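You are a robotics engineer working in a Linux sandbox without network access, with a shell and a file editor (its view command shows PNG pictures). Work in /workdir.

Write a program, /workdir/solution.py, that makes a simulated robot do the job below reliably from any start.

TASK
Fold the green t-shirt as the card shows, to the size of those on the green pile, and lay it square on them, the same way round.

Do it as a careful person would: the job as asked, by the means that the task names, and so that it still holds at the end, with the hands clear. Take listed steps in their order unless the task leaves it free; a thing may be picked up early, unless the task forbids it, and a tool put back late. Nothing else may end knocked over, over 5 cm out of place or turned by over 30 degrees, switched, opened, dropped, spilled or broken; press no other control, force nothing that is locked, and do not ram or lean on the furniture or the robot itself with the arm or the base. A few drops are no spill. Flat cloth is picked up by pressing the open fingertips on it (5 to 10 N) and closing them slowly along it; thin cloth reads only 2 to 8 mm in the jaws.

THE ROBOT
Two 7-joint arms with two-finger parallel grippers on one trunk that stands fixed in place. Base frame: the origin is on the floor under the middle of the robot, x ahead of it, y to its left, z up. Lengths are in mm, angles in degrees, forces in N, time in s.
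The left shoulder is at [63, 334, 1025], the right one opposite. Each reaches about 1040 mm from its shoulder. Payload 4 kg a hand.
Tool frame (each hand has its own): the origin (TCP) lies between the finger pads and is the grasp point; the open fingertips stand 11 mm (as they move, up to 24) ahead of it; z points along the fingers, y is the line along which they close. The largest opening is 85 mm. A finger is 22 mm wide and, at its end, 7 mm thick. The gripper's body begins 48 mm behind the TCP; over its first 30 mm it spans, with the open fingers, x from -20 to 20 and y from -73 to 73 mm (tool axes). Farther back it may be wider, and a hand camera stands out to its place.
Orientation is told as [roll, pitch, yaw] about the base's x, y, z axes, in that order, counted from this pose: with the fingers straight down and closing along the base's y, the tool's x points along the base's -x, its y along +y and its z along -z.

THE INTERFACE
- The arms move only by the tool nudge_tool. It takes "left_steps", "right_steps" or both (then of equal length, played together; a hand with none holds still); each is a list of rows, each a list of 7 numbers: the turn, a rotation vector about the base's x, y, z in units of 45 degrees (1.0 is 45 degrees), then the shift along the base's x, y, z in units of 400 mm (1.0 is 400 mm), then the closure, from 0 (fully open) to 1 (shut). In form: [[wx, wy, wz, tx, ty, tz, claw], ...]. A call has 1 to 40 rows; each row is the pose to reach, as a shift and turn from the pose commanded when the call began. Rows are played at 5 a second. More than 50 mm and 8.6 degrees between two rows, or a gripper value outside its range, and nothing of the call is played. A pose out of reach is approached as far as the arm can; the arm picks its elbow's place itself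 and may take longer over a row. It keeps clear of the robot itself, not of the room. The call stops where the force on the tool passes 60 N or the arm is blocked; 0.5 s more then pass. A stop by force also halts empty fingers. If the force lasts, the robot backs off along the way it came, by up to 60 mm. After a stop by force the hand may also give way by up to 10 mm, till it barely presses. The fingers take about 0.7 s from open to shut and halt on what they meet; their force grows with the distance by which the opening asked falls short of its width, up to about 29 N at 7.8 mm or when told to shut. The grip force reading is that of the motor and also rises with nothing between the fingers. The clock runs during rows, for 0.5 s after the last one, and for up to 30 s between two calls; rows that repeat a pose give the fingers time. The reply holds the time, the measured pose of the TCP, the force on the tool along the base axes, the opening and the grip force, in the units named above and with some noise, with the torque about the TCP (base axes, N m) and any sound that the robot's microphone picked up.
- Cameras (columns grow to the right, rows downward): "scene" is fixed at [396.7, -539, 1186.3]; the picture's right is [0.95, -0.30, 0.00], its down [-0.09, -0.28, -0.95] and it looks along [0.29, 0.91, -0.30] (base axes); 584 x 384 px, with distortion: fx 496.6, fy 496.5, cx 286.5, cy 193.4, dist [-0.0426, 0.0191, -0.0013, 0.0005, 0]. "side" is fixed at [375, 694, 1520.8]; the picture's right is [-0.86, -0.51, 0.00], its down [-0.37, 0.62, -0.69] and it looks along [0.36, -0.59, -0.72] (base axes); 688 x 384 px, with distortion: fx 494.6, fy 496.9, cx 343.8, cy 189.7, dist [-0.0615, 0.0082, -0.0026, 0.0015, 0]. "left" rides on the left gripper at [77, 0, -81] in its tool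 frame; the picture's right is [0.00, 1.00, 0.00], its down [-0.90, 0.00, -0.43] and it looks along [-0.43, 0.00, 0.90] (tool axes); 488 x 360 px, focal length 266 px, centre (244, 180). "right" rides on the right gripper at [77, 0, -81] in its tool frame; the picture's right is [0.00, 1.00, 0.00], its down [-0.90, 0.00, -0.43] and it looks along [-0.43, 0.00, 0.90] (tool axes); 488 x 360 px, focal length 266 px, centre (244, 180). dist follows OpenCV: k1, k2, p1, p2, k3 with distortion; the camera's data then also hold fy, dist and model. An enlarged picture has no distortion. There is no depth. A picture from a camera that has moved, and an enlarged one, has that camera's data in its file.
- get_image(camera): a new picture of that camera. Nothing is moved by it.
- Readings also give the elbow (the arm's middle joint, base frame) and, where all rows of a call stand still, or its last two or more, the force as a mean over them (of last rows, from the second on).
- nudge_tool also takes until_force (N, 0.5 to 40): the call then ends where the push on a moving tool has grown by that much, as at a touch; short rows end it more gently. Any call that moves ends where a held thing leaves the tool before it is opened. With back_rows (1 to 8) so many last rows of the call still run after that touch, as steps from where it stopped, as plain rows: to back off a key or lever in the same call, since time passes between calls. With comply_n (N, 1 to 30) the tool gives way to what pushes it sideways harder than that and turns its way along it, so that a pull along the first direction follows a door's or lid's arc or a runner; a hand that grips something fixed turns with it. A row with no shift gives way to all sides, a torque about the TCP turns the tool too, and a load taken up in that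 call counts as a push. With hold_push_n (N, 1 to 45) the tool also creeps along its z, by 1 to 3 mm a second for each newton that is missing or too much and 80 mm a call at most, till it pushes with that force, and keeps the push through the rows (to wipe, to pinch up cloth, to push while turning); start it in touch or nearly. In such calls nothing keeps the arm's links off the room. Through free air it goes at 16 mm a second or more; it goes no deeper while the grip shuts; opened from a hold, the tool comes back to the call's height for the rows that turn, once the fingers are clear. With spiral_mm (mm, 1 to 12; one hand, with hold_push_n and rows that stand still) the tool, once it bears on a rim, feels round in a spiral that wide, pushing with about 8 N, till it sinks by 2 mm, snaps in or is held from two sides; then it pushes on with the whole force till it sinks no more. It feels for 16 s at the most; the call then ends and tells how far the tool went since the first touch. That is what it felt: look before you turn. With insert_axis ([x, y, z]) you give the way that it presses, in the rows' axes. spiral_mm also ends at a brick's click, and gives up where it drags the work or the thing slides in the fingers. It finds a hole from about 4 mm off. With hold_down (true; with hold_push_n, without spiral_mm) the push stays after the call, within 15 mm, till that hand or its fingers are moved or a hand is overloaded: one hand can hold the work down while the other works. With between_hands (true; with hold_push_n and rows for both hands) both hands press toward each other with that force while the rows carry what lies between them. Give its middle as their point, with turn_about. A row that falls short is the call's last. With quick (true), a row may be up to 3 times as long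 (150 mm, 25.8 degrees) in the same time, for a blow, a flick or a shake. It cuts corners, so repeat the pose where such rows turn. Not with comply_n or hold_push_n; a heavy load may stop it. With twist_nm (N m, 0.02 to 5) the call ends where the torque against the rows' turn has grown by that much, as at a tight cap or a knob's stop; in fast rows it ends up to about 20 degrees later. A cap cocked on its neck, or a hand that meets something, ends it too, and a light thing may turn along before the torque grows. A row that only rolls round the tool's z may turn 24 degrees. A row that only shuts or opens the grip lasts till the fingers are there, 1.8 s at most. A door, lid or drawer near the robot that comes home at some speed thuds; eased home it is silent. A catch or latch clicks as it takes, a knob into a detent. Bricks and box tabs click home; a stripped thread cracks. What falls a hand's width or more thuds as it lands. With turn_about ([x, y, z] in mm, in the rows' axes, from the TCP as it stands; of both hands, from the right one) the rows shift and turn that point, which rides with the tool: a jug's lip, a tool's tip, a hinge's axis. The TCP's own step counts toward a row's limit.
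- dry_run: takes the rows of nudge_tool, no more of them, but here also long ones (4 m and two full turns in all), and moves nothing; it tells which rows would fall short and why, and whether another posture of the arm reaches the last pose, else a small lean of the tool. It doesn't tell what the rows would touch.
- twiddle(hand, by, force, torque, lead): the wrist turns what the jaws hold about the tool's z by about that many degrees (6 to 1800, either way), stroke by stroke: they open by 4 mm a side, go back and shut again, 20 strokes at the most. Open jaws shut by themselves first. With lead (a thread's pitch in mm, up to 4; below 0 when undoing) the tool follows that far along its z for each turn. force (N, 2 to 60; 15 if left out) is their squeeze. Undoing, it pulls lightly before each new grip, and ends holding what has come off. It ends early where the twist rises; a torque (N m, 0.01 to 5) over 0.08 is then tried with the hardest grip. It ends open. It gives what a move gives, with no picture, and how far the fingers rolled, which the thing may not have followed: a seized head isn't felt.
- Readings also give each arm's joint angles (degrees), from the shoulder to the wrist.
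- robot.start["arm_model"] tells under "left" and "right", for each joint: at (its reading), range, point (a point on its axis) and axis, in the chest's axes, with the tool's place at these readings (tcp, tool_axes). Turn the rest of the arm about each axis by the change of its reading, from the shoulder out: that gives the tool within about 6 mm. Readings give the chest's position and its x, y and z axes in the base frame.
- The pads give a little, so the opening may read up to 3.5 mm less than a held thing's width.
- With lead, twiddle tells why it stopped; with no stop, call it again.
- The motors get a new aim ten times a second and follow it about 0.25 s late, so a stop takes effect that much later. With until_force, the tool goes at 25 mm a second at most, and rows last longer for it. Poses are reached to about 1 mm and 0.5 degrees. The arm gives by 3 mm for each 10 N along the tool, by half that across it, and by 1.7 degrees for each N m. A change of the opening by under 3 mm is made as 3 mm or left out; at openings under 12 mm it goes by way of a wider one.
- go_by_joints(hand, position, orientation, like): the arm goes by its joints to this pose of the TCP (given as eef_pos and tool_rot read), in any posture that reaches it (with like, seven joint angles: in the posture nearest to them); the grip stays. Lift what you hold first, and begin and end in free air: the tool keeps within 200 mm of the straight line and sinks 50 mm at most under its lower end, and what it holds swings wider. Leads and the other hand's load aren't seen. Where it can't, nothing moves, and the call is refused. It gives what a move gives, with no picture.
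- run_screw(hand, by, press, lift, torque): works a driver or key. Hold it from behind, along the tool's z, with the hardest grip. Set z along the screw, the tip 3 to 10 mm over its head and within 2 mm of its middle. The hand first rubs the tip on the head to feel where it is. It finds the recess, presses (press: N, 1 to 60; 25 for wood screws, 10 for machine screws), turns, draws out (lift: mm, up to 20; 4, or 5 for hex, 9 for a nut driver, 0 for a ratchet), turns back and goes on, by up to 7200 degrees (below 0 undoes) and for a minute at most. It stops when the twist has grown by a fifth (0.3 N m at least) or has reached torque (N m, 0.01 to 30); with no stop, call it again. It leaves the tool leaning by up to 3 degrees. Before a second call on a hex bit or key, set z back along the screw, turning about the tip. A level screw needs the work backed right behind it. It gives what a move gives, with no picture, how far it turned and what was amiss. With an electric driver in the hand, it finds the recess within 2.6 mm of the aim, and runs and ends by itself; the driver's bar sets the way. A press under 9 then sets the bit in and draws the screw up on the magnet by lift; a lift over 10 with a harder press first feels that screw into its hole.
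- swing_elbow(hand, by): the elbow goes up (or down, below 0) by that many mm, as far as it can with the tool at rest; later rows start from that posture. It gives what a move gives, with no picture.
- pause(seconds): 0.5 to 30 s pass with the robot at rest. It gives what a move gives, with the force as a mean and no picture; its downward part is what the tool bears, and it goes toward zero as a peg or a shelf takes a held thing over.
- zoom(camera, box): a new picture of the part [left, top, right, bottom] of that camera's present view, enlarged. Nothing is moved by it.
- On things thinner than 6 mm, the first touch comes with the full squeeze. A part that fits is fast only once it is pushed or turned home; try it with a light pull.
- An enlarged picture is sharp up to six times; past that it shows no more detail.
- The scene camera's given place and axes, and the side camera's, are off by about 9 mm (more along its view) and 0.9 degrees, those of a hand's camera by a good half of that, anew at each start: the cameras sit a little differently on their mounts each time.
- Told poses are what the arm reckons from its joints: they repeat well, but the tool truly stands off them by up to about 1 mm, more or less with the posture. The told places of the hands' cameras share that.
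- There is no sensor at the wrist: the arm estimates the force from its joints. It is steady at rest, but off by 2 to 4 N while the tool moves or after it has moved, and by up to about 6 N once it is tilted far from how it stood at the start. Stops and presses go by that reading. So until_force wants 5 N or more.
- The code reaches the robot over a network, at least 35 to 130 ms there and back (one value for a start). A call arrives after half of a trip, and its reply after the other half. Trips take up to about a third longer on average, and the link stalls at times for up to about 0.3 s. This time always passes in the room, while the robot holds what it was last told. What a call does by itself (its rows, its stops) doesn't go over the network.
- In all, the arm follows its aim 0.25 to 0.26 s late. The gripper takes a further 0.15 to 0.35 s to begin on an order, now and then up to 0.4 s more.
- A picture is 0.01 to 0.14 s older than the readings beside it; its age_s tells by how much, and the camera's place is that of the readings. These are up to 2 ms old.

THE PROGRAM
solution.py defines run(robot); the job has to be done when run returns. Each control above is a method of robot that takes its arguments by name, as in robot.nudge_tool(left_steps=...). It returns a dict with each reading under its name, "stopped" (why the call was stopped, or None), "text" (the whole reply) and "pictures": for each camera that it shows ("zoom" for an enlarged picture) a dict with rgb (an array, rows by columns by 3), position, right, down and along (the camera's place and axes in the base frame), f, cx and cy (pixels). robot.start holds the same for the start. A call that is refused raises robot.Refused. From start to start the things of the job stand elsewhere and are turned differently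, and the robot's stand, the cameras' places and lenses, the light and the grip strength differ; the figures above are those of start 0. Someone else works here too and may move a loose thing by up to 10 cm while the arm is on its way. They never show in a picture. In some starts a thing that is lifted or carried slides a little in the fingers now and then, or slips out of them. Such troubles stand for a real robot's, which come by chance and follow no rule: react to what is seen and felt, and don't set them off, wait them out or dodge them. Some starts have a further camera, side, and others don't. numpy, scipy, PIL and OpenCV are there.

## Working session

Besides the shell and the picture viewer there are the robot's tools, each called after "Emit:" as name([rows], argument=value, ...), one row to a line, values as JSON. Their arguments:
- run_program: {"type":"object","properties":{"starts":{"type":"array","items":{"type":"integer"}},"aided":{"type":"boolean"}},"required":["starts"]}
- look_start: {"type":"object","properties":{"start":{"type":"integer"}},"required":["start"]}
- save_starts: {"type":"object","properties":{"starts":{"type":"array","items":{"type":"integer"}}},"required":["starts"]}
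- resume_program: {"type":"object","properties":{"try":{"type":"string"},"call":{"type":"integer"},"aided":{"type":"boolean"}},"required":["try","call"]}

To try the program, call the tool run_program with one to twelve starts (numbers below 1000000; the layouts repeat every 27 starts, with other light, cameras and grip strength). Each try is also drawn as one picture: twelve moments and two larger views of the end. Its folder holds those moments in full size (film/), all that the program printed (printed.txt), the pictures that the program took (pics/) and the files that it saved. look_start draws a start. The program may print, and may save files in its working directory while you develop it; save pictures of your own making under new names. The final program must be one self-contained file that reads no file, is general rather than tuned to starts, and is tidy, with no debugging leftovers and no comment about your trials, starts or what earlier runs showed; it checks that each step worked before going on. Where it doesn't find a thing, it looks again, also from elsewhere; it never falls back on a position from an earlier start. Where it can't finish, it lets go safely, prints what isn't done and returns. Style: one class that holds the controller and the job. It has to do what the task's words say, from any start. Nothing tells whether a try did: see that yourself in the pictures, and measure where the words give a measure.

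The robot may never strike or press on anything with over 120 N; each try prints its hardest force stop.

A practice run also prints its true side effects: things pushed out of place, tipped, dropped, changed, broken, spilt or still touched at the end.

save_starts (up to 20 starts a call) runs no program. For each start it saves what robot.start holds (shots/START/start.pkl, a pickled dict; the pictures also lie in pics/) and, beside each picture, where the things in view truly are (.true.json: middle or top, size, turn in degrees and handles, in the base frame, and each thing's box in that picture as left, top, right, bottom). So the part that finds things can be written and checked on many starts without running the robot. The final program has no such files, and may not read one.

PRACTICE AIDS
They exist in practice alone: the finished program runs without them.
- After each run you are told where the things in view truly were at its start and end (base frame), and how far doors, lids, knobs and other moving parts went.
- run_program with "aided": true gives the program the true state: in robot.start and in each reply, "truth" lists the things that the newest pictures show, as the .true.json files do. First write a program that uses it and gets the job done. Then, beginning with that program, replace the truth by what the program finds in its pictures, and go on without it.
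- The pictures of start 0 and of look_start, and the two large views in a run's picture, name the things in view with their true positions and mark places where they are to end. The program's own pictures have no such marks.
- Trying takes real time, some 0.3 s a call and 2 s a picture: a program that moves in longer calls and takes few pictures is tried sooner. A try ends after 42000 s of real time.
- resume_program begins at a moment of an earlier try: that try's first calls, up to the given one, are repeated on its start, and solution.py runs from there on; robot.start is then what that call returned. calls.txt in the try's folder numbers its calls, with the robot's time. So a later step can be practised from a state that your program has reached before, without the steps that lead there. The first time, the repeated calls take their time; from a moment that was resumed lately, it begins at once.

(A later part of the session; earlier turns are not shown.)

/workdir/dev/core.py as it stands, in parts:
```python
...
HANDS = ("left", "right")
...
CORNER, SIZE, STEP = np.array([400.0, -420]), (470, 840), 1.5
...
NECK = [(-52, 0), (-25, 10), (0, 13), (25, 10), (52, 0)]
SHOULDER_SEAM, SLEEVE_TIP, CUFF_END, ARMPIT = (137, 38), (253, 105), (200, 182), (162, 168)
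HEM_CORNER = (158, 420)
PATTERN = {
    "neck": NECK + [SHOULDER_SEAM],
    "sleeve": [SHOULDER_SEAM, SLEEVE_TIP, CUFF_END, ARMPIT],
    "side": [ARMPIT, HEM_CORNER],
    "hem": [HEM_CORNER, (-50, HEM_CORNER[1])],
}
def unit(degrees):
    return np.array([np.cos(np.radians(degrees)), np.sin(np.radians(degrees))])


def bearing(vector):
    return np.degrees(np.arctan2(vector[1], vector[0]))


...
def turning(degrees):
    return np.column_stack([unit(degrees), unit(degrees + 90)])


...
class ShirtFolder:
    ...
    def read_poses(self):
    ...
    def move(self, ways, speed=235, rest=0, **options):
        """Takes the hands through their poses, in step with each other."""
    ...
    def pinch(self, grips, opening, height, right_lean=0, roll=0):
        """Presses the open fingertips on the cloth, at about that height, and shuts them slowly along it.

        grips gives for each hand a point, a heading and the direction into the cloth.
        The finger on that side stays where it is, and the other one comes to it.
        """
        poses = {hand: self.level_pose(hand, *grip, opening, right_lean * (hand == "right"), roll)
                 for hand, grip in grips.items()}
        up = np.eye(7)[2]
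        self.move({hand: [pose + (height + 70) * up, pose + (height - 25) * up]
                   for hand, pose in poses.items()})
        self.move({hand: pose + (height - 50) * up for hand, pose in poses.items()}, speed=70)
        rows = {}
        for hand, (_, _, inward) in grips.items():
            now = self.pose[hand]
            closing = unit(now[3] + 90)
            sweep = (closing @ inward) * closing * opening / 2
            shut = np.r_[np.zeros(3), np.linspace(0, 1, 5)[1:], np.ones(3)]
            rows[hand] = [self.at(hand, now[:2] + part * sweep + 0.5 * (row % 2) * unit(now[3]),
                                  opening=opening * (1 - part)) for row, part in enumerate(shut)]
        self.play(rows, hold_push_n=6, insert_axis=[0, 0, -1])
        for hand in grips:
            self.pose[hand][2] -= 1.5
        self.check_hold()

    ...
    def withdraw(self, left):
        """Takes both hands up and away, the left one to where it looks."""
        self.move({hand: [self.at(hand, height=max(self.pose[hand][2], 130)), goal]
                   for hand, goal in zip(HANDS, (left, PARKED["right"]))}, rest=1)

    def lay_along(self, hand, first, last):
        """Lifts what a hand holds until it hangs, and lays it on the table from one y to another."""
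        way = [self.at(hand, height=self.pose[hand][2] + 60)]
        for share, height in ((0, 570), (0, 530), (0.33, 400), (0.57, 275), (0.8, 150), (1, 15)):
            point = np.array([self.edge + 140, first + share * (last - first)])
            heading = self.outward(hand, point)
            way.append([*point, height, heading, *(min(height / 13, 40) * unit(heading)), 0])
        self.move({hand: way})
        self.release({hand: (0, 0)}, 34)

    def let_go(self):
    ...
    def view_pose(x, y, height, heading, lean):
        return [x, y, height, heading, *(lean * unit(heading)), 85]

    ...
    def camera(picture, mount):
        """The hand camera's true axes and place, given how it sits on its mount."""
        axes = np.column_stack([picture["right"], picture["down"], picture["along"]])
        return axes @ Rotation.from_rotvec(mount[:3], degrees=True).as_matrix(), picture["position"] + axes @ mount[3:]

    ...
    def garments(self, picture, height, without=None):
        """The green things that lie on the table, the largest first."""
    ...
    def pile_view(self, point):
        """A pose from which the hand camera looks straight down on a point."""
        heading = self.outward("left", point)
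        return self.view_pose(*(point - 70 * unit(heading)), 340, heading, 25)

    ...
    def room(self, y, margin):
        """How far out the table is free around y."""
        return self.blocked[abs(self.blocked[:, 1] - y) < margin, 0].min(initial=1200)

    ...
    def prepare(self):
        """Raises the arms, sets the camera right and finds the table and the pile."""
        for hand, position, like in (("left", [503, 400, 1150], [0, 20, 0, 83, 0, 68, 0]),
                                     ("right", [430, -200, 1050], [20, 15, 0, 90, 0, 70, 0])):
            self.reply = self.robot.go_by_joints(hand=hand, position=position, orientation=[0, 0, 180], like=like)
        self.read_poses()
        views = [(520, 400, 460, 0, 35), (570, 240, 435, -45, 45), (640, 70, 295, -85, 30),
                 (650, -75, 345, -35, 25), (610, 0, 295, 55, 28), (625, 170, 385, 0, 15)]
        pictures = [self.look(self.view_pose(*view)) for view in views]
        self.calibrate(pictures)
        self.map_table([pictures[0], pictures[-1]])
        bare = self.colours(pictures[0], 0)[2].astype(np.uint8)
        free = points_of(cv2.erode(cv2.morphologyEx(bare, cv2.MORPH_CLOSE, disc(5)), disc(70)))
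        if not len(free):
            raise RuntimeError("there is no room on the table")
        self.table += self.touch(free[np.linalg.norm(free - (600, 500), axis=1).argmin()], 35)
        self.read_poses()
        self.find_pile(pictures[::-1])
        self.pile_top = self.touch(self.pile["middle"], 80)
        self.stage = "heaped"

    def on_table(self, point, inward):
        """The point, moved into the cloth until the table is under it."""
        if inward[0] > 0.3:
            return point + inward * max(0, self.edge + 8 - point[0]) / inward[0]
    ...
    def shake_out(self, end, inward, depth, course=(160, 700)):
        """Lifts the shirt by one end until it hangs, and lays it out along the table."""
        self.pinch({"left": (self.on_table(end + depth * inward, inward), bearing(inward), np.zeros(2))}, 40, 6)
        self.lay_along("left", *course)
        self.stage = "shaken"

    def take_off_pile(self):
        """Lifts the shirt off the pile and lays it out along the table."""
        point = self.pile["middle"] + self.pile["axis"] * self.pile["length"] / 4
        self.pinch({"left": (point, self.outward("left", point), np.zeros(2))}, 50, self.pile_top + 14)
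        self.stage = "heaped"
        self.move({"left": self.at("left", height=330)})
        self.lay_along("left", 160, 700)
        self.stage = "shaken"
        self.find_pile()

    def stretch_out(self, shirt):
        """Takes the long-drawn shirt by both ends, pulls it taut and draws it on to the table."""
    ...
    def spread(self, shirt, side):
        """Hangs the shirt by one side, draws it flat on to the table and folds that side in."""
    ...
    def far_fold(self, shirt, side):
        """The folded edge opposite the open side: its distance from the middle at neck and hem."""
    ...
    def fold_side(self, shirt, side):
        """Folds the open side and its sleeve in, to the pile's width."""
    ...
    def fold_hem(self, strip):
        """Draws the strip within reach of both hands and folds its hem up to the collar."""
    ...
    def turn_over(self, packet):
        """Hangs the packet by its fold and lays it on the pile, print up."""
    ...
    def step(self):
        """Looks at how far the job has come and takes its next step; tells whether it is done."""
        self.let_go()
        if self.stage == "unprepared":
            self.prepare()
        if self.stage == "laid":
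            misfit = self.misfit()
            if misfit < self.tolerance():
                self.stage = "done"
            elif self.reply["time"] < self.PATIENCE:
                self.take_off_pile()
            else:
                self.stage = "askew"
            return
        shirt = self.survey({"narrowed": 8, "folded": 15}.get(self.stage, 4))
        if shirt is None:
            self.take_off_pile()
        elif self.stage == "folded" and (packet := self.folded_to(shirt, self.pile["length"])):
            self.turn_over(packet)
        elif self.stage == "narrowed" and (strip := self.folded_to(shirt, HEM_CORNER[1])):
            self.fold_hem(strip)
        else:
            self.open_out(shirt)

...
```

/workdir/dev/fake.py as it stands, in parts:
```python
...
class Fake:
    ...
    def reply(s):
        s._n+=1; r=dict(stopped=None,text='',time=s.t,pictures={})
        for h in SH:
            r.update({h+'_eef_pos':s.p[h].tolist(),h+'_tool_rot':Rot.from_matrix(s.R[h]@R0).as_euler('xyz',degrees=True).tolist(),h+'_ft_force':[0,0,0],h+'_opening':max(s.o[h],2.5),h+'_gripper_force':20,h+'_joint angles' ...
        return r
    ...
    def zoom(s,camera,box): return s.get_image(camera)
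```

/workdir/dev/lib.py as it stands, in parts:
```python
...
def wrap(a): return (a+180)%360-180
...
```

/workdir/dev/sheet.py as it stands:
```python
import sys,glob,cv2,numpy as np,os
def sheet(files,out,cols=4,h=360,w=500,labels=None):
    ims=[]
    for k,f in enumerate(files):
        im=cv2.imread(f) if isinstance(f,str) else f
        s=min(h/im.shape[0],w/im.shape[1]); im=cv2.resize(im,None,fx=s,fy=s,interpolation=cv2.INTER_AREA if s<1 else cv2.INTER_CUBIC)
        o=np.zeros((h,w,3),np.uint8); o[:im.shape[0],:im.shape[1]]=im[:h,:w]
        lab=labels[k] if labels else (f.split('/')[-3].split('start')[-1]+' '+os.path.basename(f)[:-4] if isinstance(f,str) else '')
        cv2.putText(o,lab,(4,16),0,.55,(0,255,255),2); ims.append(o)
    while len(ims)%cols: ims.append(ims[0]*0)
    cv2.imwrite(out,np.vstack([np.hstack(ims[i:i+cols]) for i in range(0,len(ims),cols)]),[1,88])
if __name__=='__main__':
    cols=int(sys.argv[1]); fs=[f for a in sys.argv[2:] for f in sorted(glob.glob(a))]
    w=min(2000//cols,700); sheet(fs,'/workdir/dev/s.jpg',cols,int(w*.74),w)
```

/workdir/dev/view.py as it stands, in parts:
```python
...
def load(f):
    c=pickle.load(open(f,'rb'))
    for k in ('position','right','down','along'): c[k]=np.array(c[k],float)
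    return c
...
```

```bash
cd /workdir; for f in wrap offline fake hemcal fin st; do echo "=== $f"; cat dev/$f.py; done
```

```text
=== wrap
# dev wrapper: logging, picture saving, air mode
import os,time,pickle,traceback,importlib
from core import *
import core
class Late(Exception): pass
def r1(x): return np.round(np.array(x,float),1).tolist()
class Dev(ShirtFolder):
    cap=110
    def __init__(s,robot):
        super().__init__(robot); s.f=open('log.txt','w'); s.t0=time.time(); s.k=0; s.tag='prep'; os.makedirs('my',exist_ok=True)
    def log(s,*a): print(*a,file=s.f,flush=True)
    def play(s,rows,**o):
        if time.time()-s.t0>s.cap*60: raise Late()
        stop=super().play(rows,**o); r=s.reply; known=('time','left_','right_','chest','left joints','right joints','truth','stopped')
        extra=[l[:230] for l in r['text'].split('\n') if l and not l.startswith(known)]
        s.log(f"  #{s.robot._n} t={r['time']:.1f} real={time.time()-s.t0:.0f}",*[f"{h[0]}:{r1(s.pose[h][:6])} F{r[h+'_ft_force']} o{r[h+'_opening']} j7={r[h+'_joint angles'][6]}" for h in rows],(stop or '')[:90],*extra)
        return stop
    def snap(s,name,cam='left',box=None):
        r=s.robot.get_image(camera=cam) if box is None else s.robot.zoom(camera=cam,box=box); p=r['pictures'][cam if box is None else 'zoom']; s.k+=1
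        q=dict(p,truth=r.get('truth'),mount=s.mount if cam=='left' else np.zeros(6),table=s.table,pile={k:v for k,v in (s.pile or {}).items() if k not in('mask','inside')},pose={h:s.pose[h].copy() for h in HANDS})
        pickle.dump(q,open(f'my/{s.k:03d}_{s.tag}_{name}.pkl','wb')); s.truth=r.get('truth'); return p
    def look(s,pose=None):
        if pose is not None: s.withdraw(pose)
        s.last=s.snap('all' if pose is not None and pose[1]==430 else 'look'); return s.last
    def shirt_truth(s):
        for t in s.truth or []:
            if t['name']=='green t-shirt': return {k:v for k,v in t.items() if k not in('name','box','corners')}
    def survey(s,height=4):
        g=super().survey(height); s.log('SURVEY',s.k,s.tag,round(g['area']),len(g['print']),s.shirt_truth()); s.closeup(g['outline']); return g
    def closeup(s,pts,h=0):
        p=s.last; A,c=s.camera(p,s.mount); d=(np.c_[pts,np.full(len(pts),s.table+h)]-c)@A; uv=d[:,:2]/d[:,2:]*p['f']+[p['cx'],p['cy']]
        lo=np.clip(uv.min(0)-12,0,None); hi=np.minimum(uv.max(0)+12,[488,360]); s.snap('zoom','left',[int(x) for x in(*lo,*hi)])
    def find_side(s,g):
        d=ShirtFolder.find_side(g); s.log('  side',{k:round(d[k],2) for k in PATTERN},r1(d['origin']),round(bearing(d['axes'][:,1]),1),'fold',s.far_fold(g,d)); return d
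    def measure(s,g,axis):
        b=ShirtFolder.measure(g,axis)
        if b: s.log('  box',{k:r1(b[k]) for k in('middle','width','length','out')},round(bearing(b['axis']),1),round(b['fill'],2))
        return b
    def pinch(s,grips,*a,**k):
        s.log('  pinch',{h:(r1(g[0]),round(g[1])) for h,g in grips.items()},a,k)
        try: super().pinch(grips,*a,**k)
        finally:
            for h in grips: s.snap('shut',h)
    def release(s,wipes,*a,**k):
        for h in wipes: s.snap('end',h)
        super().release(wipes,*a,**k)
    def glance(s):
        s.snap('glance'); s.log('  glance',s.shirt_truth()); s.snap('glance','scene')
    def prepare(s):
        super().prepare(); s.log('PREP mount',r1(s.mount),'table',r1(s.table),'edge',s.edge,'pile h',r1(s.pile_height),'room',[s.room(y,30) for y in(150,300,450,550,650)],[t for t in s.truth or [] if 'folded' in t['name']])
    def go(s):
        try: s.work()
        except Late: s.log('LATE')
        except Exception: s.log(traceback.format_exc())
def tagged(name,tag):
    def f(s,*a,**k):
        s.tag=tag; s.log('==',name)
        try: return getattr(super(Dev,s),name)(*a,**k)
        except RuntimeError as e: s.log('TROUBLE',e); raise
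    setattr(Dev,name,f)
for n,t in(('shake_out','shake'),('stretch_out','stretch'),('spread','spread'),('fold_side','side'),('fold_hem','hem'),('turn_over','turn')): tagged(n,t)

class Air(Dev):
    """runs the motions on made-up shapes, above the real things"""
    def shape(s,poly):
        m=np.zeros(SIZE[::-1],np.uint8); cv2.fillPoly(m,[np.round((np.array(poly)-CORNER)/STEP).astype(np.int32)],1)
        s.colours=lambda p,h:(m>0,m<0,m==0); g=s.garments(None,0)[0]; del s.colours; return g
    def play(s,rows,**o):
        o.pop('hold_push_n',None); return super().play(rows,**o)
    def check_hold(s): pass
    def check(s,*a): s.look(s.view_pose(610,430,440-s.up,0,15))
    def find_pile(s,*a):
        if s.pile is None: super().find_pile(*a)
        else: s.withdraw(s.pile_view(s.pile['middle']))
    def work(s):
        s.prepare(); s.up=0
        def rect(c,ang,l,w): return s.measure(s.shape([np.array(c)+turning(ang)@(a*l/2,b*w/2) for a,b in((1,1),(1,-1),(-1,-1),(-1,1))]),unit(ang))
        s.up=85; s.table+=s.up; s.read_poses(); s.pile_height=0
        s.shake_out(np.array([757,70.]),unit(138),24); s.check()
        s.stretch_out(s.shape([(640,712),(690,500),(600,270),(580,270),(510,480)])); s.check()
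        half=NECK+[SHOULDER_SEAM,SLEEVE_TIP,CUFF_END,ARMPIT,HEM_CORNER]
        A=np.column_stack([unit(-131),unit(-41)]); g=s.shape(np.array([625,540])+np.array(half+[(-250,105)])@A.T); s.spread(g,s.find_side(g)); s.check()
        A=np.column_stack([unit(168),unit(-102)]); g=s.shape(np.array([778,715])+np.array(half+[(-90,415),(-90,20)])@A.T); d=s.find_side(g); s.log(s.lies_ready(g,d))
        s.spread(g,d); s.check(); s.fold_side(g,d)
        s.fold_hem(rect(np.array([778,715])+207*unit(-102),78,415,180))
        s.turn_over(rect(np.array([778,715])+460*unit(-102),78,220,180))

class Lenient(Dev):
    spreads=0
    def spread(s,*a): s.spreads+=1; return super().spread(*a)
    def lies_ready(s,g,d):
        ok=super().lies_ready(g,d); s.log('  ready',ok)
        return ok or (s.tag=='spread' and len(g['print'])<40 and s.far_fold(g,d) is not None)
    def check(s,axis,length,height):
        b=s.measure(s.survey(height),axis)
        if not b: raise Late()
        return b
    def turn_over(s,p):
        super().turn_over(p); s.final()
    def final(s):
        s.log('FINAL',s.shirt_truth(),[t for t in s.truth if 'folded' in t['name']]); m=s.pile['middle']
        for g in s.garments(s.last,s.pile_height+12): s.as_folded(g)
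        s.closeup(np.array([m+150*unit(a) for a in range(0,360,30)]),50)
        s.look(s.view_pose(m[0]-300,m[1]+60,150,-10,85)); s.snap('final','scene')
=== offline
import sys,os,glob; sys.path.insert(0,'/workdir/dev')
from wrap import *
from fake import Fake
from view import load
class F(Fake):
    def get_image(s,camera):
        r=s.reply(); best=min(P,key=lambda p:np.linalg.norm(p['position']-s.p['left']-[60,0,100])+200*np.linalg.norm(p['right']-s.R['left'][:,1]))
        r['pictures']={camera:best}; return r
P=[load(f) for f in sorted(glob.glob(f'/workdir/runs/010_start{sys.argv[1]}/my/*cal.pkl'))]
os.makedirs('/tmp/off',exist_ok=True); os.chdir('/tmp/off')
class A(Air):
    def feel_table(s,p): pass
    def calibrate(s,p): return super().calibrate([P[i] for i in(0,1,3,4,5,6)])
s=A(F()); t=time.time(); s.go(); print(time.time()-t)
=== fake
# offline stand-in: checks row limits, reach and code paths (no cloth)
import numpy as np,pickle,sys,os
from scipy.spatial.transform import Rotation as Rot
R0=np.diag([-1.,1,-1]); SH={'left':np.array([63,334,1025.]),'right':np.array([63,-334,1025.])}
class Fake:
    class Refused(Exception): pass
    def __init__(s,truths=None):
        s.start=pickle.load(open('/workdir/shots/0/start.pkl','rb')); s._n=0; s.t=0; s.truths=truths; s.i=0
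        s.p={h:np.array(s.start[h+'_eef_pos']) for h in SH}; s.R={h:R0.copy() for h in SH}; s.o={h:85 for h in SH}
    def reply(s):
        s._n+=1; r=dict(stopped=None,text='',time=s.t,pictures={})
        for h in SH:
            r.update({h+'_eef_pos':s.p[h].tolist(),h+'_tool_rot':Rot.from_matrix(s.R[h]@R0).as_euler('xyz',degrees=True).tolist(),h+'_ft_force':[0,0,0],h+'_opening':max(s.o[h],2.5),h+'_gripper_force':20,h+'_joint angles':[0]*7})
        return r
    def go_by_joints(s,hand,position,orientation,like=None):
        s.p[hand]=np.array(position,float); s.R[hand]=Rot.from_euler('xyz',orientation,degrees=True).as_matrix()@R0; return s.reply()
    def nudge_tool(s,left_steps=None,right_steps=None,**kw):
        for h,rows in(('left',left_steps),('right',right_steps)):
            if rows is None: continue
            assert len(rows)<=40; p0,Q0=s.p[h].copy(),s.R[h].copy()
            for r in rows:
                p=p0+400*np.array(r[3:6]); R=Rot.from_rotvec(np.array(r[:3])*45,degrees=True).as_matrix()@Q0
                assert np.linalg.norm(p-s.p[h])<=50 and np.degrees(Rot.from_matrix(R@s.R[h].T).magnitude())<=8.6,(h,r)
                d=np.linalg.norm(p-310*R[:,2]-SH[h])
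                if d>728 or d<270: print('reach',s._n,h,p.round(),round(d))
                s.p[h],s.R[h],s.o[h]=p,R,85*(1-r[6])
            n=len(rows)
        s.t+=n*.2+.6; return s.reply()
    def get_image(s,camera):
        r=s.reply(); r['pictures']={camera:s.start['pictures'][camera],'zoom':s.start['pictures'][camera]}; r['truth']=s.truths(s) if s.truths else []; return r
    def zoom(s,camera,box): return s.get_image(camera)
=== hemcal
import sys,glob,re; sys.path.insert(0,'/workdir/dev')
from view import load
from core import *
class R: start={}
def mk(p):
    s=ShirtFolder(R()); s.mount=p['mount']; s.table=p['table']; return s
def big(p,h,near):
    s=mk(p); gs=s.garments(p,h); return min(gs,key=lambda g:np.linalg.norm(g['centre']-near))
def fit(points,normals,g,origin,axes):
    tree=cKDTree(np.column_stack([g['outline'],20*g['normals']]))
    for _ in range(15):
        placed=origin+points@axes.T; gap,index=tree.query(np.column_stack([placed,20*normals@axes.T])); w=np.exp(-(gap/13)**2)
        pivot,normal=placed.mean(0),g['normals'][index]
        rows=np.column_stack([normal,((placed-pivot)@turning(90).T*normal).sum(1)/100]); miss=((g['outline'][index]-placed)*normal).sum(1)
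        st=np.linalg.solve(rows.T*w@rows+.1*np.eye(3),rows.T*w@miss); t=turning(np.degrees(st[2]/100)); origin,axes=pivot+st[:2]+t@(origin-pivot),t@axes
    return origin,axes,w.mean()
run=sys.argv[1]
for d in sorted(glob.glob(f'/workdir/runs/{run}_start*'),key=lambda d:int(d.split('start')[-1])):
    F=lambda n:sorted(glob.glob(f'{d}/my/*{n}*'))
    if not F('hem_all'): continue
    strip=ShirtFolder.measure(big(load(F('side_all')[-1]),8,(740,500)),unit(79)); a=strip['axis']; A=np.column_stack([a,strip['across']]); top=strip['middle']+a*strip['length']/2
    P=(strip['outline']-top)@A; N=strip['normals']@A; k=P[:,0]>-140
    out=[]
    for f in (F('hem_glance')[-2],F('hem_all')[-1]):
        g=big(load(f),5,(700,270)); o=top+a*((g['outline']@a).max()-top@a); o,B,w=fit(P[k],N[k],g,o,A); out.append((o,B,w,g))
    o,B,w,g=out[1]; sh=load(F('hem_shut')[-1])['pose']; en=load(F('hem_end')[-1])['pose']
    Q=(g['outline']-o)@B; M=g['normals']@B; e=(M[:,0]<-.8)&(Q[:,0]<-150); line=np.polyfit(Q[e,1],Q[e,0],1)
    s=f"{d.split('start')[-1]:>2} glance {out[0][0].round()} {bearing(out[0][1][:,0])-bearing(a):.1f} w{out[0][2]:.2f} later {(o-out[0][0]).round()} {bearing(B[:,0])-bearing(out[0][1][:,0]):.1f} skew {np.degrees(line[0]):.1f}"
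    for h in HANDS:
        m=(sh[h][:2]-top)@A; f=(en[h][:2]-out[0][0])@out[0][1]; v=np.polyval(line,m[1]); edge=P[abs(P[:,1]-m[1])<8,0].min()
        s+=f" | {h[0]} mat {m.round()} edge {edge:.0f} fin {f.round()} fold {v:.0f} loop {edge+29+f[0]-2*v:.0f}"
    print(s)
=== fin
import sys,glob,re; sys.path.insert(0,'/workdir/dev')
from view import load
from core import *
class R: start={}
def mk(p):
    s=ShirtFolder(R()); s.mount=p['mount']; s.table=p['table']; return s
for d in sorted(glob.glob(f'/workdir/runs/{sys.argv[1]}_start*'),key=lambda d:int(d.split('start')[-1])):
    F=lambda n:sorted(glob.glob(f'{d}/my/*{n}*'))
    if not F('turn_zoom'): continue
    o=''
    for f in F('spread_all')[-2:]:
        p=load(f); g=mk(p).garments(p,4)[0]; sd=ShirtFolder.find_side(g); Q=(g['outline']-sd['origin'])@sd['axes']; N=g['normals']@sd['axes']; k=(N[:,1]>.8)&(Q[:,1]>380)&(Q[:,0]>-50)&(Q[:,0]<145)
        o+=f" hem {np.polyval(np.polyfit(Q[k,0],Q[k,1],1),[-50,158]).round()}"
    p=load(F('turn_look')[-2]); s=mk(p); P=p['pile']; A=np.column_stack([P['axis'],P['across']])
    g=min(s.garments(p,52),key=lambda g:np.linalg.norm(g['centre']-P['middle'])); g2=min(s.garments(p,68),key=lambda g:np.linalg.norm(g['centre']-P['middle']))
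    Q=(g['outline']-P['middle'])@A; half=np.array([P['length'],P['width']])/2
    mine=(g2['print']-P['middle'])@A; th=(P['print']-P['middle'])@A; tree=cKDTree(th-th.mean(0)); c=mine-mine.mean(0)
    cost=[(tree.query(c@turning(a))[0]**2).mean() for a in range(-20,21)]; a=np.argmin(cost)-20
    t=[t for t in p['truth'] if t['name']=='green t-shirt'][0]
    print(d.split('start')[-1],o,'top/left',(Q.max(0)-half).round(),'foot/right',(-Q.min(0)-half).round(),'print',mine.mean(0).round(),th.mean(0).round(),len(mine),len(th),'turn',a,round(min(cost),1),'neck',((np.array(t['neck'][:2])-P['middle'])@A).round(),'pred',round(mine.mean(0)[1]-th.mean(0)[1]+110*np.sin(np.radians(a))))
=== st
# usage: st.py RUN glob index cols [x0 x1 y0 y1 | pile] : top views of one stage over all starts
import sys,glob,re,os; sys.path.insert(0,'/workdir/dev')
from view import load
from core import *
from sheet import sheet
def ortho(p,h,c,ang,half,s):
    A,pl=ShirtFolder.camera(p,p['mount']); lens=[[p["f"],0,p["cx"]-.5],[0,p["f"],p["cy"]-.5],[0,0,1]]
    up=unit(ang); le=unit(ang+90); o=np.array(c)+up*half[0]+le*half[1]
    plane=np.column_stack([[*(-le*s),0],[*(-up*s),0],[*o,p['table']+h]-pl])
    im=cv2.warpPerspective(np.ascontiguousarray(p['rgb'][:,:,::-1]),lens@A.T@plane,(int(2*half[1]/s),int(2*half[0]/s)),flags=cv2.INTER_CUBIC|cv2.WARP_INVERSE_MAP)
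    return im,lambda q:np.round(np.stack([(o-np.array(q)[...,:2])@le,(o-np.array(q)[...,:2])@up],-1)/s).astype(np.int32)
if __name__=='__main__':
    run,pat,idx,cols=sys.argv[1:5]; cols=int(cols); box=sys.argv[5:]; ims=[];labs=[]; w=2000//cols
    for d in sorted(glob.glob(f'/workdir/runs/{run}_start*'),key=lambda d:int(d.split('start')[-1])):
        fs=sorted(glob.glob(f'{d}/my/*{pat}*.pkl'))
        try: sel=fs if idx=='all' else [fs[int(i)] for i in idx.split(',')]
        except IndexError: continue
        for f in sel:
            p=load(f)
            if box==['raw']: im=np.ascontiguousarray(p['rgb'][:,:,::-1])
            elif box==['pile']:
                P=p['pile']; im,px=ortho(p,52,P['middle'],bearing(P['axis']),(150,140),280/w); cv2.polylines(im,[px(P['outline'])],True,(0,0,255),1)
            else:
                x0,x1,y0,y1=map(float,box); im,px=ortho(p,7,((x0+x1)/2,(y0+y1)/2),0,((x1-x0)/2,(y1-y0)/2),(y1-y0)/w)
                for x in range(500,1000,100): cv2.putText(im,str(x),(0,int(px([x,0])[1])+4),0,.4,(0,0,255),1)
                for y in range(0,900,100): cv2.putText(im,str(y),(int(px([0,y])[0])-11,im.shape[0]-3),0,.4,(0,0,255),1)
            ims.append(im); labs.append(d.split('start')[-1]+' '+os.path.basename(f)[:-4])
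    sheet(ims,'/workdir/dev/s.jpg',cols,int(ims[0].shape[0]*w/ims[0].shape[1]),w,labs)
```

```bash
cd /workdir; python3 - <<'E'
import re
s=open('dev/core.py').read()
s=s.replace('''        """Looks at how far the job has come and takes its next step; tells whether it is done."""''','''        """Looks at how far the job has come and takes its next step."""''')
s=s.replace('''        up = np.eye(7)[2]
        self.move({hand: [pose + (height + 70) * up, pose + (height - 25) * up]
                   for hand, pose in poses.items()})
        self.move({hand: pose + (height - 50) * up for hand, pose in poses.items()}, speed=70)
''','''        for rises, speed in (((120, 25), 235), ((0,), 70)):
            self.move({hand: [[*pose[:2], height + rise, *pose[3:]] for rise in rises]
                       for hand, pose in poses.items()}, speed)
''')
s=s.replace('''        self.move({hand: way})
        self.release({hand: (0, 0)}, 34)
''','''        self.stage = "heaped"
        self.move({hand: way})
        self.release({hand: (0, 0)}, 34)
        self.stage = "shaken"
''')
s=s.replace('''        self.lay_along("left", *course)
        self.stage = "shaken"
''','''        self.lay_along("left", *course)
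''')
s=s.replace('''        self.lay_along("left", 160, 700)
        self.stage = "shaken"
''','''        self.lay_along("left", 160, 700)
''')
open('dev/core.py','w').write(s)
E
cat > dev/wrap.py <<'E'
# dev wrapper: logging, picture saving, air mode
import os,time,pickle,traceback,importlib
from core import *
import core
class Late(Exception): pass
def r1(x): return np.round(np.array(x,float),1).tolist()
class Dev(ShirtFolder):
    cap=110
    def __init__(s,robot):
        super().__init__(robot); s.f=open('log.txt','w'); s.t0=time.time(); s.k=0; s.tag='prep'; s.name='look'; s.truth=None; os.makedirs('my',exist_ok=True)
    def log(s,*a): print(*a,file=s.f,flush=True)
    def play(s,rows,**o):
        if time.time()-s.t0>s.cap*60: raise Late()
        stop=super().play(rows,**o); r=s.reply; known=('time','left_','right_','chest','left joints','right joints','truth','stopped')
        extra=[l[:230] for l in r['text'].split('\n') if l and not l.startswith(known)]
        s.log(f"  #{s.robot._n} t={r['time']:.1f} real={time.time()-s.t0:.0f}",*[f"{h[0]}:{r1(s.pose[h][:6])} F{r[h+'_ft_force']} o{r[h+'_opening']} j7={r[h+'_joint angles'][6]}" for h in rows],(stop or '')[:90],*extra)
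        return stop
    def snap(s,name,cam='left',box=None):
        r=s.robot.get_image(camera=cam) if box is None else s.robot.zoom(camera=cam,box=box); p=r['pictures'][cam if box is None else 'zoom']; s.k+=1
        q=dict(p,truth=r.get('truth'),mount=s.mount if cam=='left' else np.zeros(6),table=s.table,pile_top=s.pile_top,pile={k:v for k,v in (s.pile or {}).items() if k not in('mask','inside')},pose={h:s.pose[h].copy() for h in HANDS})
        pickle.dump(q,open(f'my/{s.k:03d}_{s.tag}_{name}.pkl','wb')); s.truth=r.get('truth'); return p
    def look(s,pose=None):
        if pose is not None: s.withdraw(pose)
        s.last=s.snap('glance' if pose is None else 'all' if pose[1]==430 else 'look'); return s.last
    def shirt_truth(s):
        for t in s.truth or []:
            if t['name']=='green t-shirt': return {k:v for k,v in t.items() if k not in('name','box','corners')}
    def survey(s,height):
        g=super().survey(height)
        if g is None: s.log('SURVEY none'); return g
        s.log('SURVEY',s.k,s.stage,round(g['area']),len(g['print']),s.shirt_truth()); s.closeup(g['outline']); return g
    def closeup(s,pts,h=0):
        p=s.last; A,c=s.camera(p,s.mount); d=(np.c_[pts,np.full(len(pts),s.table+h)]-c)@A; uv=d[:,:2]/d[:,2:]*p['f']+[p['cx'],p['cy']]
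        lo=np.clip(uv.min(0)-12,0,None); hi=np.minimum(uv.max(0)+12,[488,360]); s.snap('zoom','left',[int(x) for x in(*lo,*hi)])
    def find_side(s,g):
        d=super().find_side(g); s.log('  side',{k:round(d[k],2) for k in PATTERN},r1(d['origin']),round(bearing(d['axes'][:,1]),1),'fold',s.far_fold(g,d)); return d
    def measure(s,g,axis):
        b=ShirtFolder.measure(g,axis)
        if b: s.log('  box',{k:r1(b[k]) for k in('middle','width','length','out')},round(bearing(b['axis']),1),round(b['fill'],2))
        return b
    def pinch(s,grips,*a,**k):
        s.log('  pinch',{h:(r1(g[0]),round(g[1])) for h,g in grips.items()},a,k)
        try: super().pinch(grips,*a,**k)
        finally:
            for h in grips: s.snap('shut',h)
    def release(s,wipes,*a,**k):
        for h in wipes: s.snap('end',h)
        super().release(wipes,*a,**k)
    def follow(s,strip,shift):
        o,A=super().follow(strip,shift); m=strip['middle']
        s.log('  follow planned',r1(shift),'seen',r1(o+A@m-m),round(bearing(A[:,0]),1),s.shirt_truth()); s.snap('glance','scene'); return o,A
    def misfit(s):
        x=super().misfit(); s.log('MISFIT',r1(x),s.shirt_truth(),[t for t in s.truth or [] if 'folded' in t['name']]); m=s.pile['middle']
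        s.closeup(np.array([m+150*unit(a) for a in range(0,360,30)]),50); return x
    def prepare(s):
        super().prepare(); s.log('PREP mount',r1(s.mount),'table',r1(s.table),'edge',s.edge,'pile h',r1(s.pile_top),'room',[s.room(y,30) for y in(150,300,450,550,650)],[t for t in s.truth or [] if 'folded' in t['name']])
    def step(s):
        try: super().step()
        except (RuntimeError,s.robot.Refused) as e: s.log('TROUBLE',e); raise
    def final(s):
        m=s.pile['middle']; s.tag='final'; s.look(s.view_pose(m[0]-300,m[1]+60,150,-10,85)); s.snap('final','scene')
    def go(s):
        try: s.work(); s.log('END',s.stage); s.final()
        except Late: s.log('LATE')
        except Exception: s.log(traceback.format_exc())
def tagged(name,tag):
    def f(s,*a,**k):
        s.tag=tag; s.log('==',name)
        return getattr(super(Dev,s),name)(*a,**k)
    setattr(Dev,name,f)
for n,t in(('shake_out','shake'),('stretch_out','stretch'),('spread','spread'),('fold_side','side'),('fold_hem','hem'),('turn_over','turn'),('take_off_pile','off')): tagged(n,t)

class Air(Dev):
    """runs the motions on made-up shapes, above the real things"""
    def shape(s,poly):
        m=np.zeros(SIZE[::-1],np.uint8); cv2.fillPoly(m,[np.round((np.array(poly)-CORNER)/STEP).astype(np.int32)],1)
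        s.colours=lambda p,h:(m>0,m<0,m==0); g=s.garments(None,0)[0]; del s.colours; return g
    def play(s,rows,**o):
        o.pop('hold_push_n',None); o.pop('insert_axis',None); return super().play(rows,**o)
    def check_hold(s): pass
    def check(s,*a): s.look(s.view_pose(610,430,440-s.up,0,15))
    def follow(s,strip,shift): return shift,np.eye(2)
    def find_pile(s,*a):
        if s.pile is None: super().find_pile(*a)
        else: s.withdraw(s.pile_view(s.pile['middle']))
    def work(s):
        s.prepare(); s.up=0
        def rect(c,ang,l,w): return s.measure(s.shape([np.array(c)+turning(ang)@(a*l/2,b*w/2) for a,b in((1,1),(1,-1),(-1,-1),(-1,1))]),unit(ang))
        s.up=0; s.table+=s.up; s.read_poses(); s.pile_top=41
        s.shake_out(np.array([757,70.]),unit(138),24); s.check()
        s.stretch_out(s.shape([(640,712),(690,500),(600,270),(580,270),(510,480)])); s.check()
        half=NECK+[SHOULDER_SEAM,SLEEVE_TIP,CUFF_END,ARMPIT,HEM_CORNER]
        A=np.column_stack([unit(-131),unit(-41)]); g=s.shape(np.array([625,540])+np.array(half+[(-250,105)])@A.T); s.spread(g,s.find_side(g)); s.check()
        A=np.column_stack([unit(168),unit(-102)]); g=s.shape(np.array([778,715])+np.array(half+[(-90,415),(-90,20)])@A.T); d=s.find_side(g); s.log(s.lies_ready(g,d))
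        s.spread(g,d); s.check(); s.fold_side(g,d)
        s.fold_hem(rect(np.array([778,715])+207*unit(-102),78,415,180))
        s.turn_over(rect(np.array([778,715])+460*unit(-102),78,220,180))
        s.take_off_pile()

class Lenient(Dev):
    """never does a fold again"""
    def lies_ready(s,g,d):
        ok=super().lies_ready(g,d); s.log('  ready',ok)
        return ok or (s.tag=='spread' and len(g['print'])<40 and s.far_fold(g,d) is not None)
    def folded_to(s,g,length):
        s.log('  folded_to',super().folded_to(g,length) is not None); b=s.measure(g,s.collar)
        if not b: raise Late()
        return b
    def misfit(s):
        super().misfit(); return 0
E
cat > dev/offline.py <<'E'
import sys,os,glob; sys.path.insert(0,'/workdir/dev')
from wrap import *
from fake import Fake
from view import load
class F(Fake):
    def get_image(s,camera):
        r=s.reply(); best=min(P,key=lambda p:np.linalg.norm(p['position']-s.p['left']-[60,0,100])+200*np.linalg.norm(p['right']-s.R['left'][:,1]))
        r['pictures']={camera:best}; return r
P=[load(f) for f in sorted(glob.glob(f'/workdir/runs/012_start{sys.argv[1]}/my/*prep*.pkl'))]
os.makedirs('/tmp/off',exist_ok=True); os.chdir('/tmp/off')
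class A(Air):
    def touch(s,p,h):
        try: super().touch(p,h)
        except RuntimeError: pass
        return 0 if h<50 else 41
    def calibrate(s,p): return super().calibrate(P[:6])
    def snap(s,name,cam='left',box=None): return s.robot.get_image(cam)['pictures'][cam]
s=A(F()); t=time.time(); s.go(); print(time.time()-t)
E
ls runs/012_start2/my; python3 dev/offline.py 2; grep -v '^  #' /tmp/off/log.txt; tail -3 /tmp/off/log.txt
```

```text
001_prep_look.pkl
002_prep_look.pkl
003_prep_look.pkl
004_prep_look.pkl
005_prep_look.pkl
006_prep_look.pkl
007_prep_look.pkl
008_prep_all.pkl
009_prep_zoom.pkl
010_shake_shut.pkl
011_shake_end.pkl
012_shake_all.pkl
013_shake_zoom.pkl
014_stretch_shut.pkl
015_stretch_shut.pkl
016_stretch_end.pkl
017_stretch_end.pkl
018_stretch_all.pkl
019_stretch_zoom.pkl
020_spread_shut.pkl
021_spread_shut.pkl
022_spread_end.pkl
023_spread_end.pkl
024_spread_all.pkl
025_spread_zoom.pkl
026_spread_shut.pkl
027_spread_shut.pkl
028_spread_end.pkl
029_spread_end.pkl
030_spread_all.pkl
031_spread_zoom.pkl
032_side_shut.pkl
033_side_shut.pkl
034_side_end.pkl
035_side_end.pkl
036_side_all.pkl
037_side_zoom.pkl
038_hem_look.pkl
039_hem_shut.pkl
040_hem_shut.pkl
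041_hem_glance.pkl
042_hem_glance.pkl
043_hem_end.pkl
044_hem_end.pkl
045_hem_all.pkl
046_hem_zoom.pkl
047_turn_look.pkl
048_turn_shut.pkl
049_turn_shut.pkl
050_turn_glance.pkl
051_turn_glance.pkl
052_turn_end.pkl
053_turn_end.pkl
054_turn_look.pkl
055_turn_zoom.pkl
056_turn_look.pkl
057_turn_final.pkl
reach 73 left [818. 596. 841.] 730
1.4274327754974365
  box {'middle': [689.4, -124.5], 'width': 192.0, 'length': 224.7, 'out': 2.5} 15.2 0.94
  box {'middle': [687.9, -121.6], 'width': 180.2, 'length': 225.7, 'out': 14.4} 20.3 0.84
  box {'middle': [688.2, -126.1], 'width': 181.3, 'length': 222.1, 'out': 1.8} 15.5 0.94
  box {'middle': [577.0, 44.2], 'width': 44.6, 'length': 224.4, 'out': 126.1} 137.0 1.96
  box {'middle': [688.1, -125.9], 'width': 188.3, 'length': 220.8, 'out': 2.2} 15.0 0.95
  box {'middle': [687.6, -124.3], 'width': 194.6, 'length': 219.8, 'out': 2.5} 14.4 0.95
  box {'middle': [673.9, -71.6], 'width': 212.0, 'length': 127.1, 'out': 27.1} 94.6 0.87
  box {'middle': [688.2, -126.1], 'width': 181.3, 'length': 222.1, 'out': 1.8} 15.5 0.94
  box {'middle': [577.0, 44.2], 'width': 44.6, 'length': 224.4, 'out': 126.1} 137.0 1.96
PREP mount [-0.1, -0.6, 0.3, -0.5, -2.1, -0.8] table 740.0 edge 494.5 pile h 41.0 room [np.float64(908.5), np.float64(925.0), np.float64(943.0), np.float64(1087.0), np.float64(1200.0)] []
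== shake_out
  pinch {'left': ([739.2, 86.1], 138)} (40, 6) {}
== stretch_out
  pinch {'left': ([637.1, 695.5], -95), 'right': ([590.4, 278.5], 91)} (30, 4) {}
  side {'neck': np.float64(0.99), 'sleeve': np.float64(0.97), 'side': np.float64(0.98), 'hem': np.float64(0.07)} [624.2, 539.8] -41.0 fold None
== spread
  pinch {'left': ([547.7, 287.4], -41), 'right': ([831.5, 160.9], -41)} (26, 2) {}
  side {'neck': np.float64(0.98), 'sleeve': np.float64(0.97), 'side': np.float64(0.99), 'hem': np.float64(0.98)} [776.3, 716.6] -101.7 fold (array([93.05487367, 90.27959099]), np.float64(0.645792827865634))
True
== spread
  pinch {'left': ([518.9, 658.9], -102), 'right': ([549.7, 346.4], -102)} (26, 2) {}
== fold_side
  pinch {'left': ([518.9, 658.9], -102), 'right': ([549.7, 346.4], -102)} (26, 2) {}
  box {'middle': [735.0, 513.3], 'width': 181.5, 'length': 417.6, 'out': 1.0} 78.0 1.0
== fold_hem
  pinch {'left': ([766.2, 305.7], 168), 'right': ([622.1, 336.8], 168)} (32, 4) {'right_lean': 25, 'roll': 7}
  box {'middle': [682.4, 265.1], 'width': 181.7, 'length': 223.0, 'out': 0.9} 78.1 1.0
== turn_over
  pinch {'left': ([735.0, 156.8], 168), 'right': ([590.5, 187.3], 168)} (44, 11) {'right_lean': 25}
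== take_off_pile
  pinch {'left': ([741.7, -111.2], -33)} (50, 55) {}
END shaken
  #105 t=191.6 real=1 l:[631.9, -84.6, 340.0, -36.3, 20.1, -14.8] F[0, 0, 0] o85.0 j7=0 r:[420.0, -430.0, 290.0, -0.0, 15.0, -0.0] F[0, 0, 0] o85.0 j7=0 
END shaken
  #106 t=194.4 real=1 l:[388.2, -66.1, 150.0, -10.0, 83.7, -14.8] F[0, 0, 0] o85.0 j7=0 r:[420.0, -430.0, 290.0, -0.0, 15.0, -0.0] F[0, 0, 0] o85.0 j7=0 
```

```bash
cd /workdir
cat > dev/t1.py <<'E'
import sys,glob; sys.path.insert(0,'/workdir/dev')
from view import load
from core import *
class R: start={}
def mk(p):
    s=ShirtFolder(R()); s.mount=p['mount']; s.table=p['table']; s.pile_top=41; s.look=lambda *a:p; return s
for d in sorted(glob.glob(f'/workdir/runs/012_start*'),key=lambda d:int(d.split('start')[-1])):
    F=lambda n:sorted(glob.glob(f'{d}/my/*{n}*'))
    if not F('turn_zoom'): continue
    p=load(F('side_all')[-1]); g=min(mk(p).garments(p,8),key=lambda g:np.linalg.norm(g['centre']-(740,500))); strip=ShirtFolder.measure(g,unit(79))
    a=strip['axis']; P=load(F('turn_look')[0])['pile']
    fold=strip['middle']+a*(strip['length']/2-P['length']+4); shift=-a*max(0,fold[1]-max(150,P['outline'][:,1].max()+85))/a[1]
    p=load(F('hem_glance')[-2]); m=strip['middle']
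    try: o,A=mk(p).follow(strip,shift); out=f"{shift.round()} {(o+A@m-m).round()} {bearing(A[:,0]):.1f}"
    except RuntimeError as e: out=str(e)
    p=load(F('turn_look')[-2]); s=mk(p); s.pile=p['pile']
    print(d.split('start')[-1],out,'misfit',round(float(s.misfit()),1))
E
python3 dev/t1.py; python3 dev/fin.py 012 2>&1 | tail -3
```

```text
0 [ -71. -336.] [ -64. -315.] -0.0 misfit 47.5
1 [ -69. -345.] [ -68. -330.] 3.0 misfit 54.8
2 [ -61. -343.] [ -52. -317.] 2.2 misfit 22.2
3 [ -66. -344.] [ -57. -319.] 0.7 misfit 34.1
4 [ -75. -340.] [ -62. -326.] 1.4 misfit 13.4
5 [ -74. -342.] [ -72. -325.] 0.4 misfit 58.2
6 [ -77. -352.] [ -79. -317.] 0.6 misfit 39.3
8 [ -57. -340.] [ -43. -318.] -0.7 misfit 21.0
9 [ -69. -347.] [ -66. -331.] 0.4 misfit 36.7
10 [ -76. -339.] [ -71. -324.] 0.6 misfit 38.5
11 [ -56. -346.] [ -57. -328.] 2.3 misfit 32.6
    p=load(f); g=mk(p).garments(p,4)[0]; sd=ShirtFolder.find_side(g); Q=(g['outline']-sd['origin'])@sd['axes']; N=g['normals']@sd['axes']; k=(N[:,1]>.8)&(Q[:,1]>380)&(Q[:,0]>-50)&(Q[:,0]<145)
                                            ~~~~~~~~~~~~~~~~~~~~~^^^
TypeError: ShirtFolder.find_side() missing 1 required positional argument: 'shirt'
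```

```bash
cd /workdir; sed -i 's/sd=ShirtFolder.find_side(g)/sd=mk(p).find_side(g)/' dev/fin.py
cat > solution.py <<'E'
import sys; sys.path.insert(0,'/workdir/dev')
from wrap import *
V={12:(0,16,44,16,44,4),13:(7,16,44,16,44,8),14:(14,16,44,16,34,8),15:(7,32,24,32,44,8),16:(14,32,24,32,44,4),17:(0,32,24,32,34,8),
   18:(7,16,24,32,34,4),19:(14,16,44,16,44,8),20:(7,32,44,16,34,8),21:(14,32,24,32,34,8),22:(7,16,24,32,44,8),23:(7,32,44,16,44,4)}
def run(robot):
    s=Lenient(robot); s.cap=105; k=int(os.getcwd().split('start')[-1])
    s.HEM_ROLL,s.WIPE,s.TURN_OPEN,s.TURN_WIPE,s.TURN_JAW,w=V[k]; s.SPRING=(4,w); s.log('VARIANT',V[k]); s.go()
E
cp dev/core.py dev/core_014.py; python3 -c "import solution"
```

```text
(no output)
```

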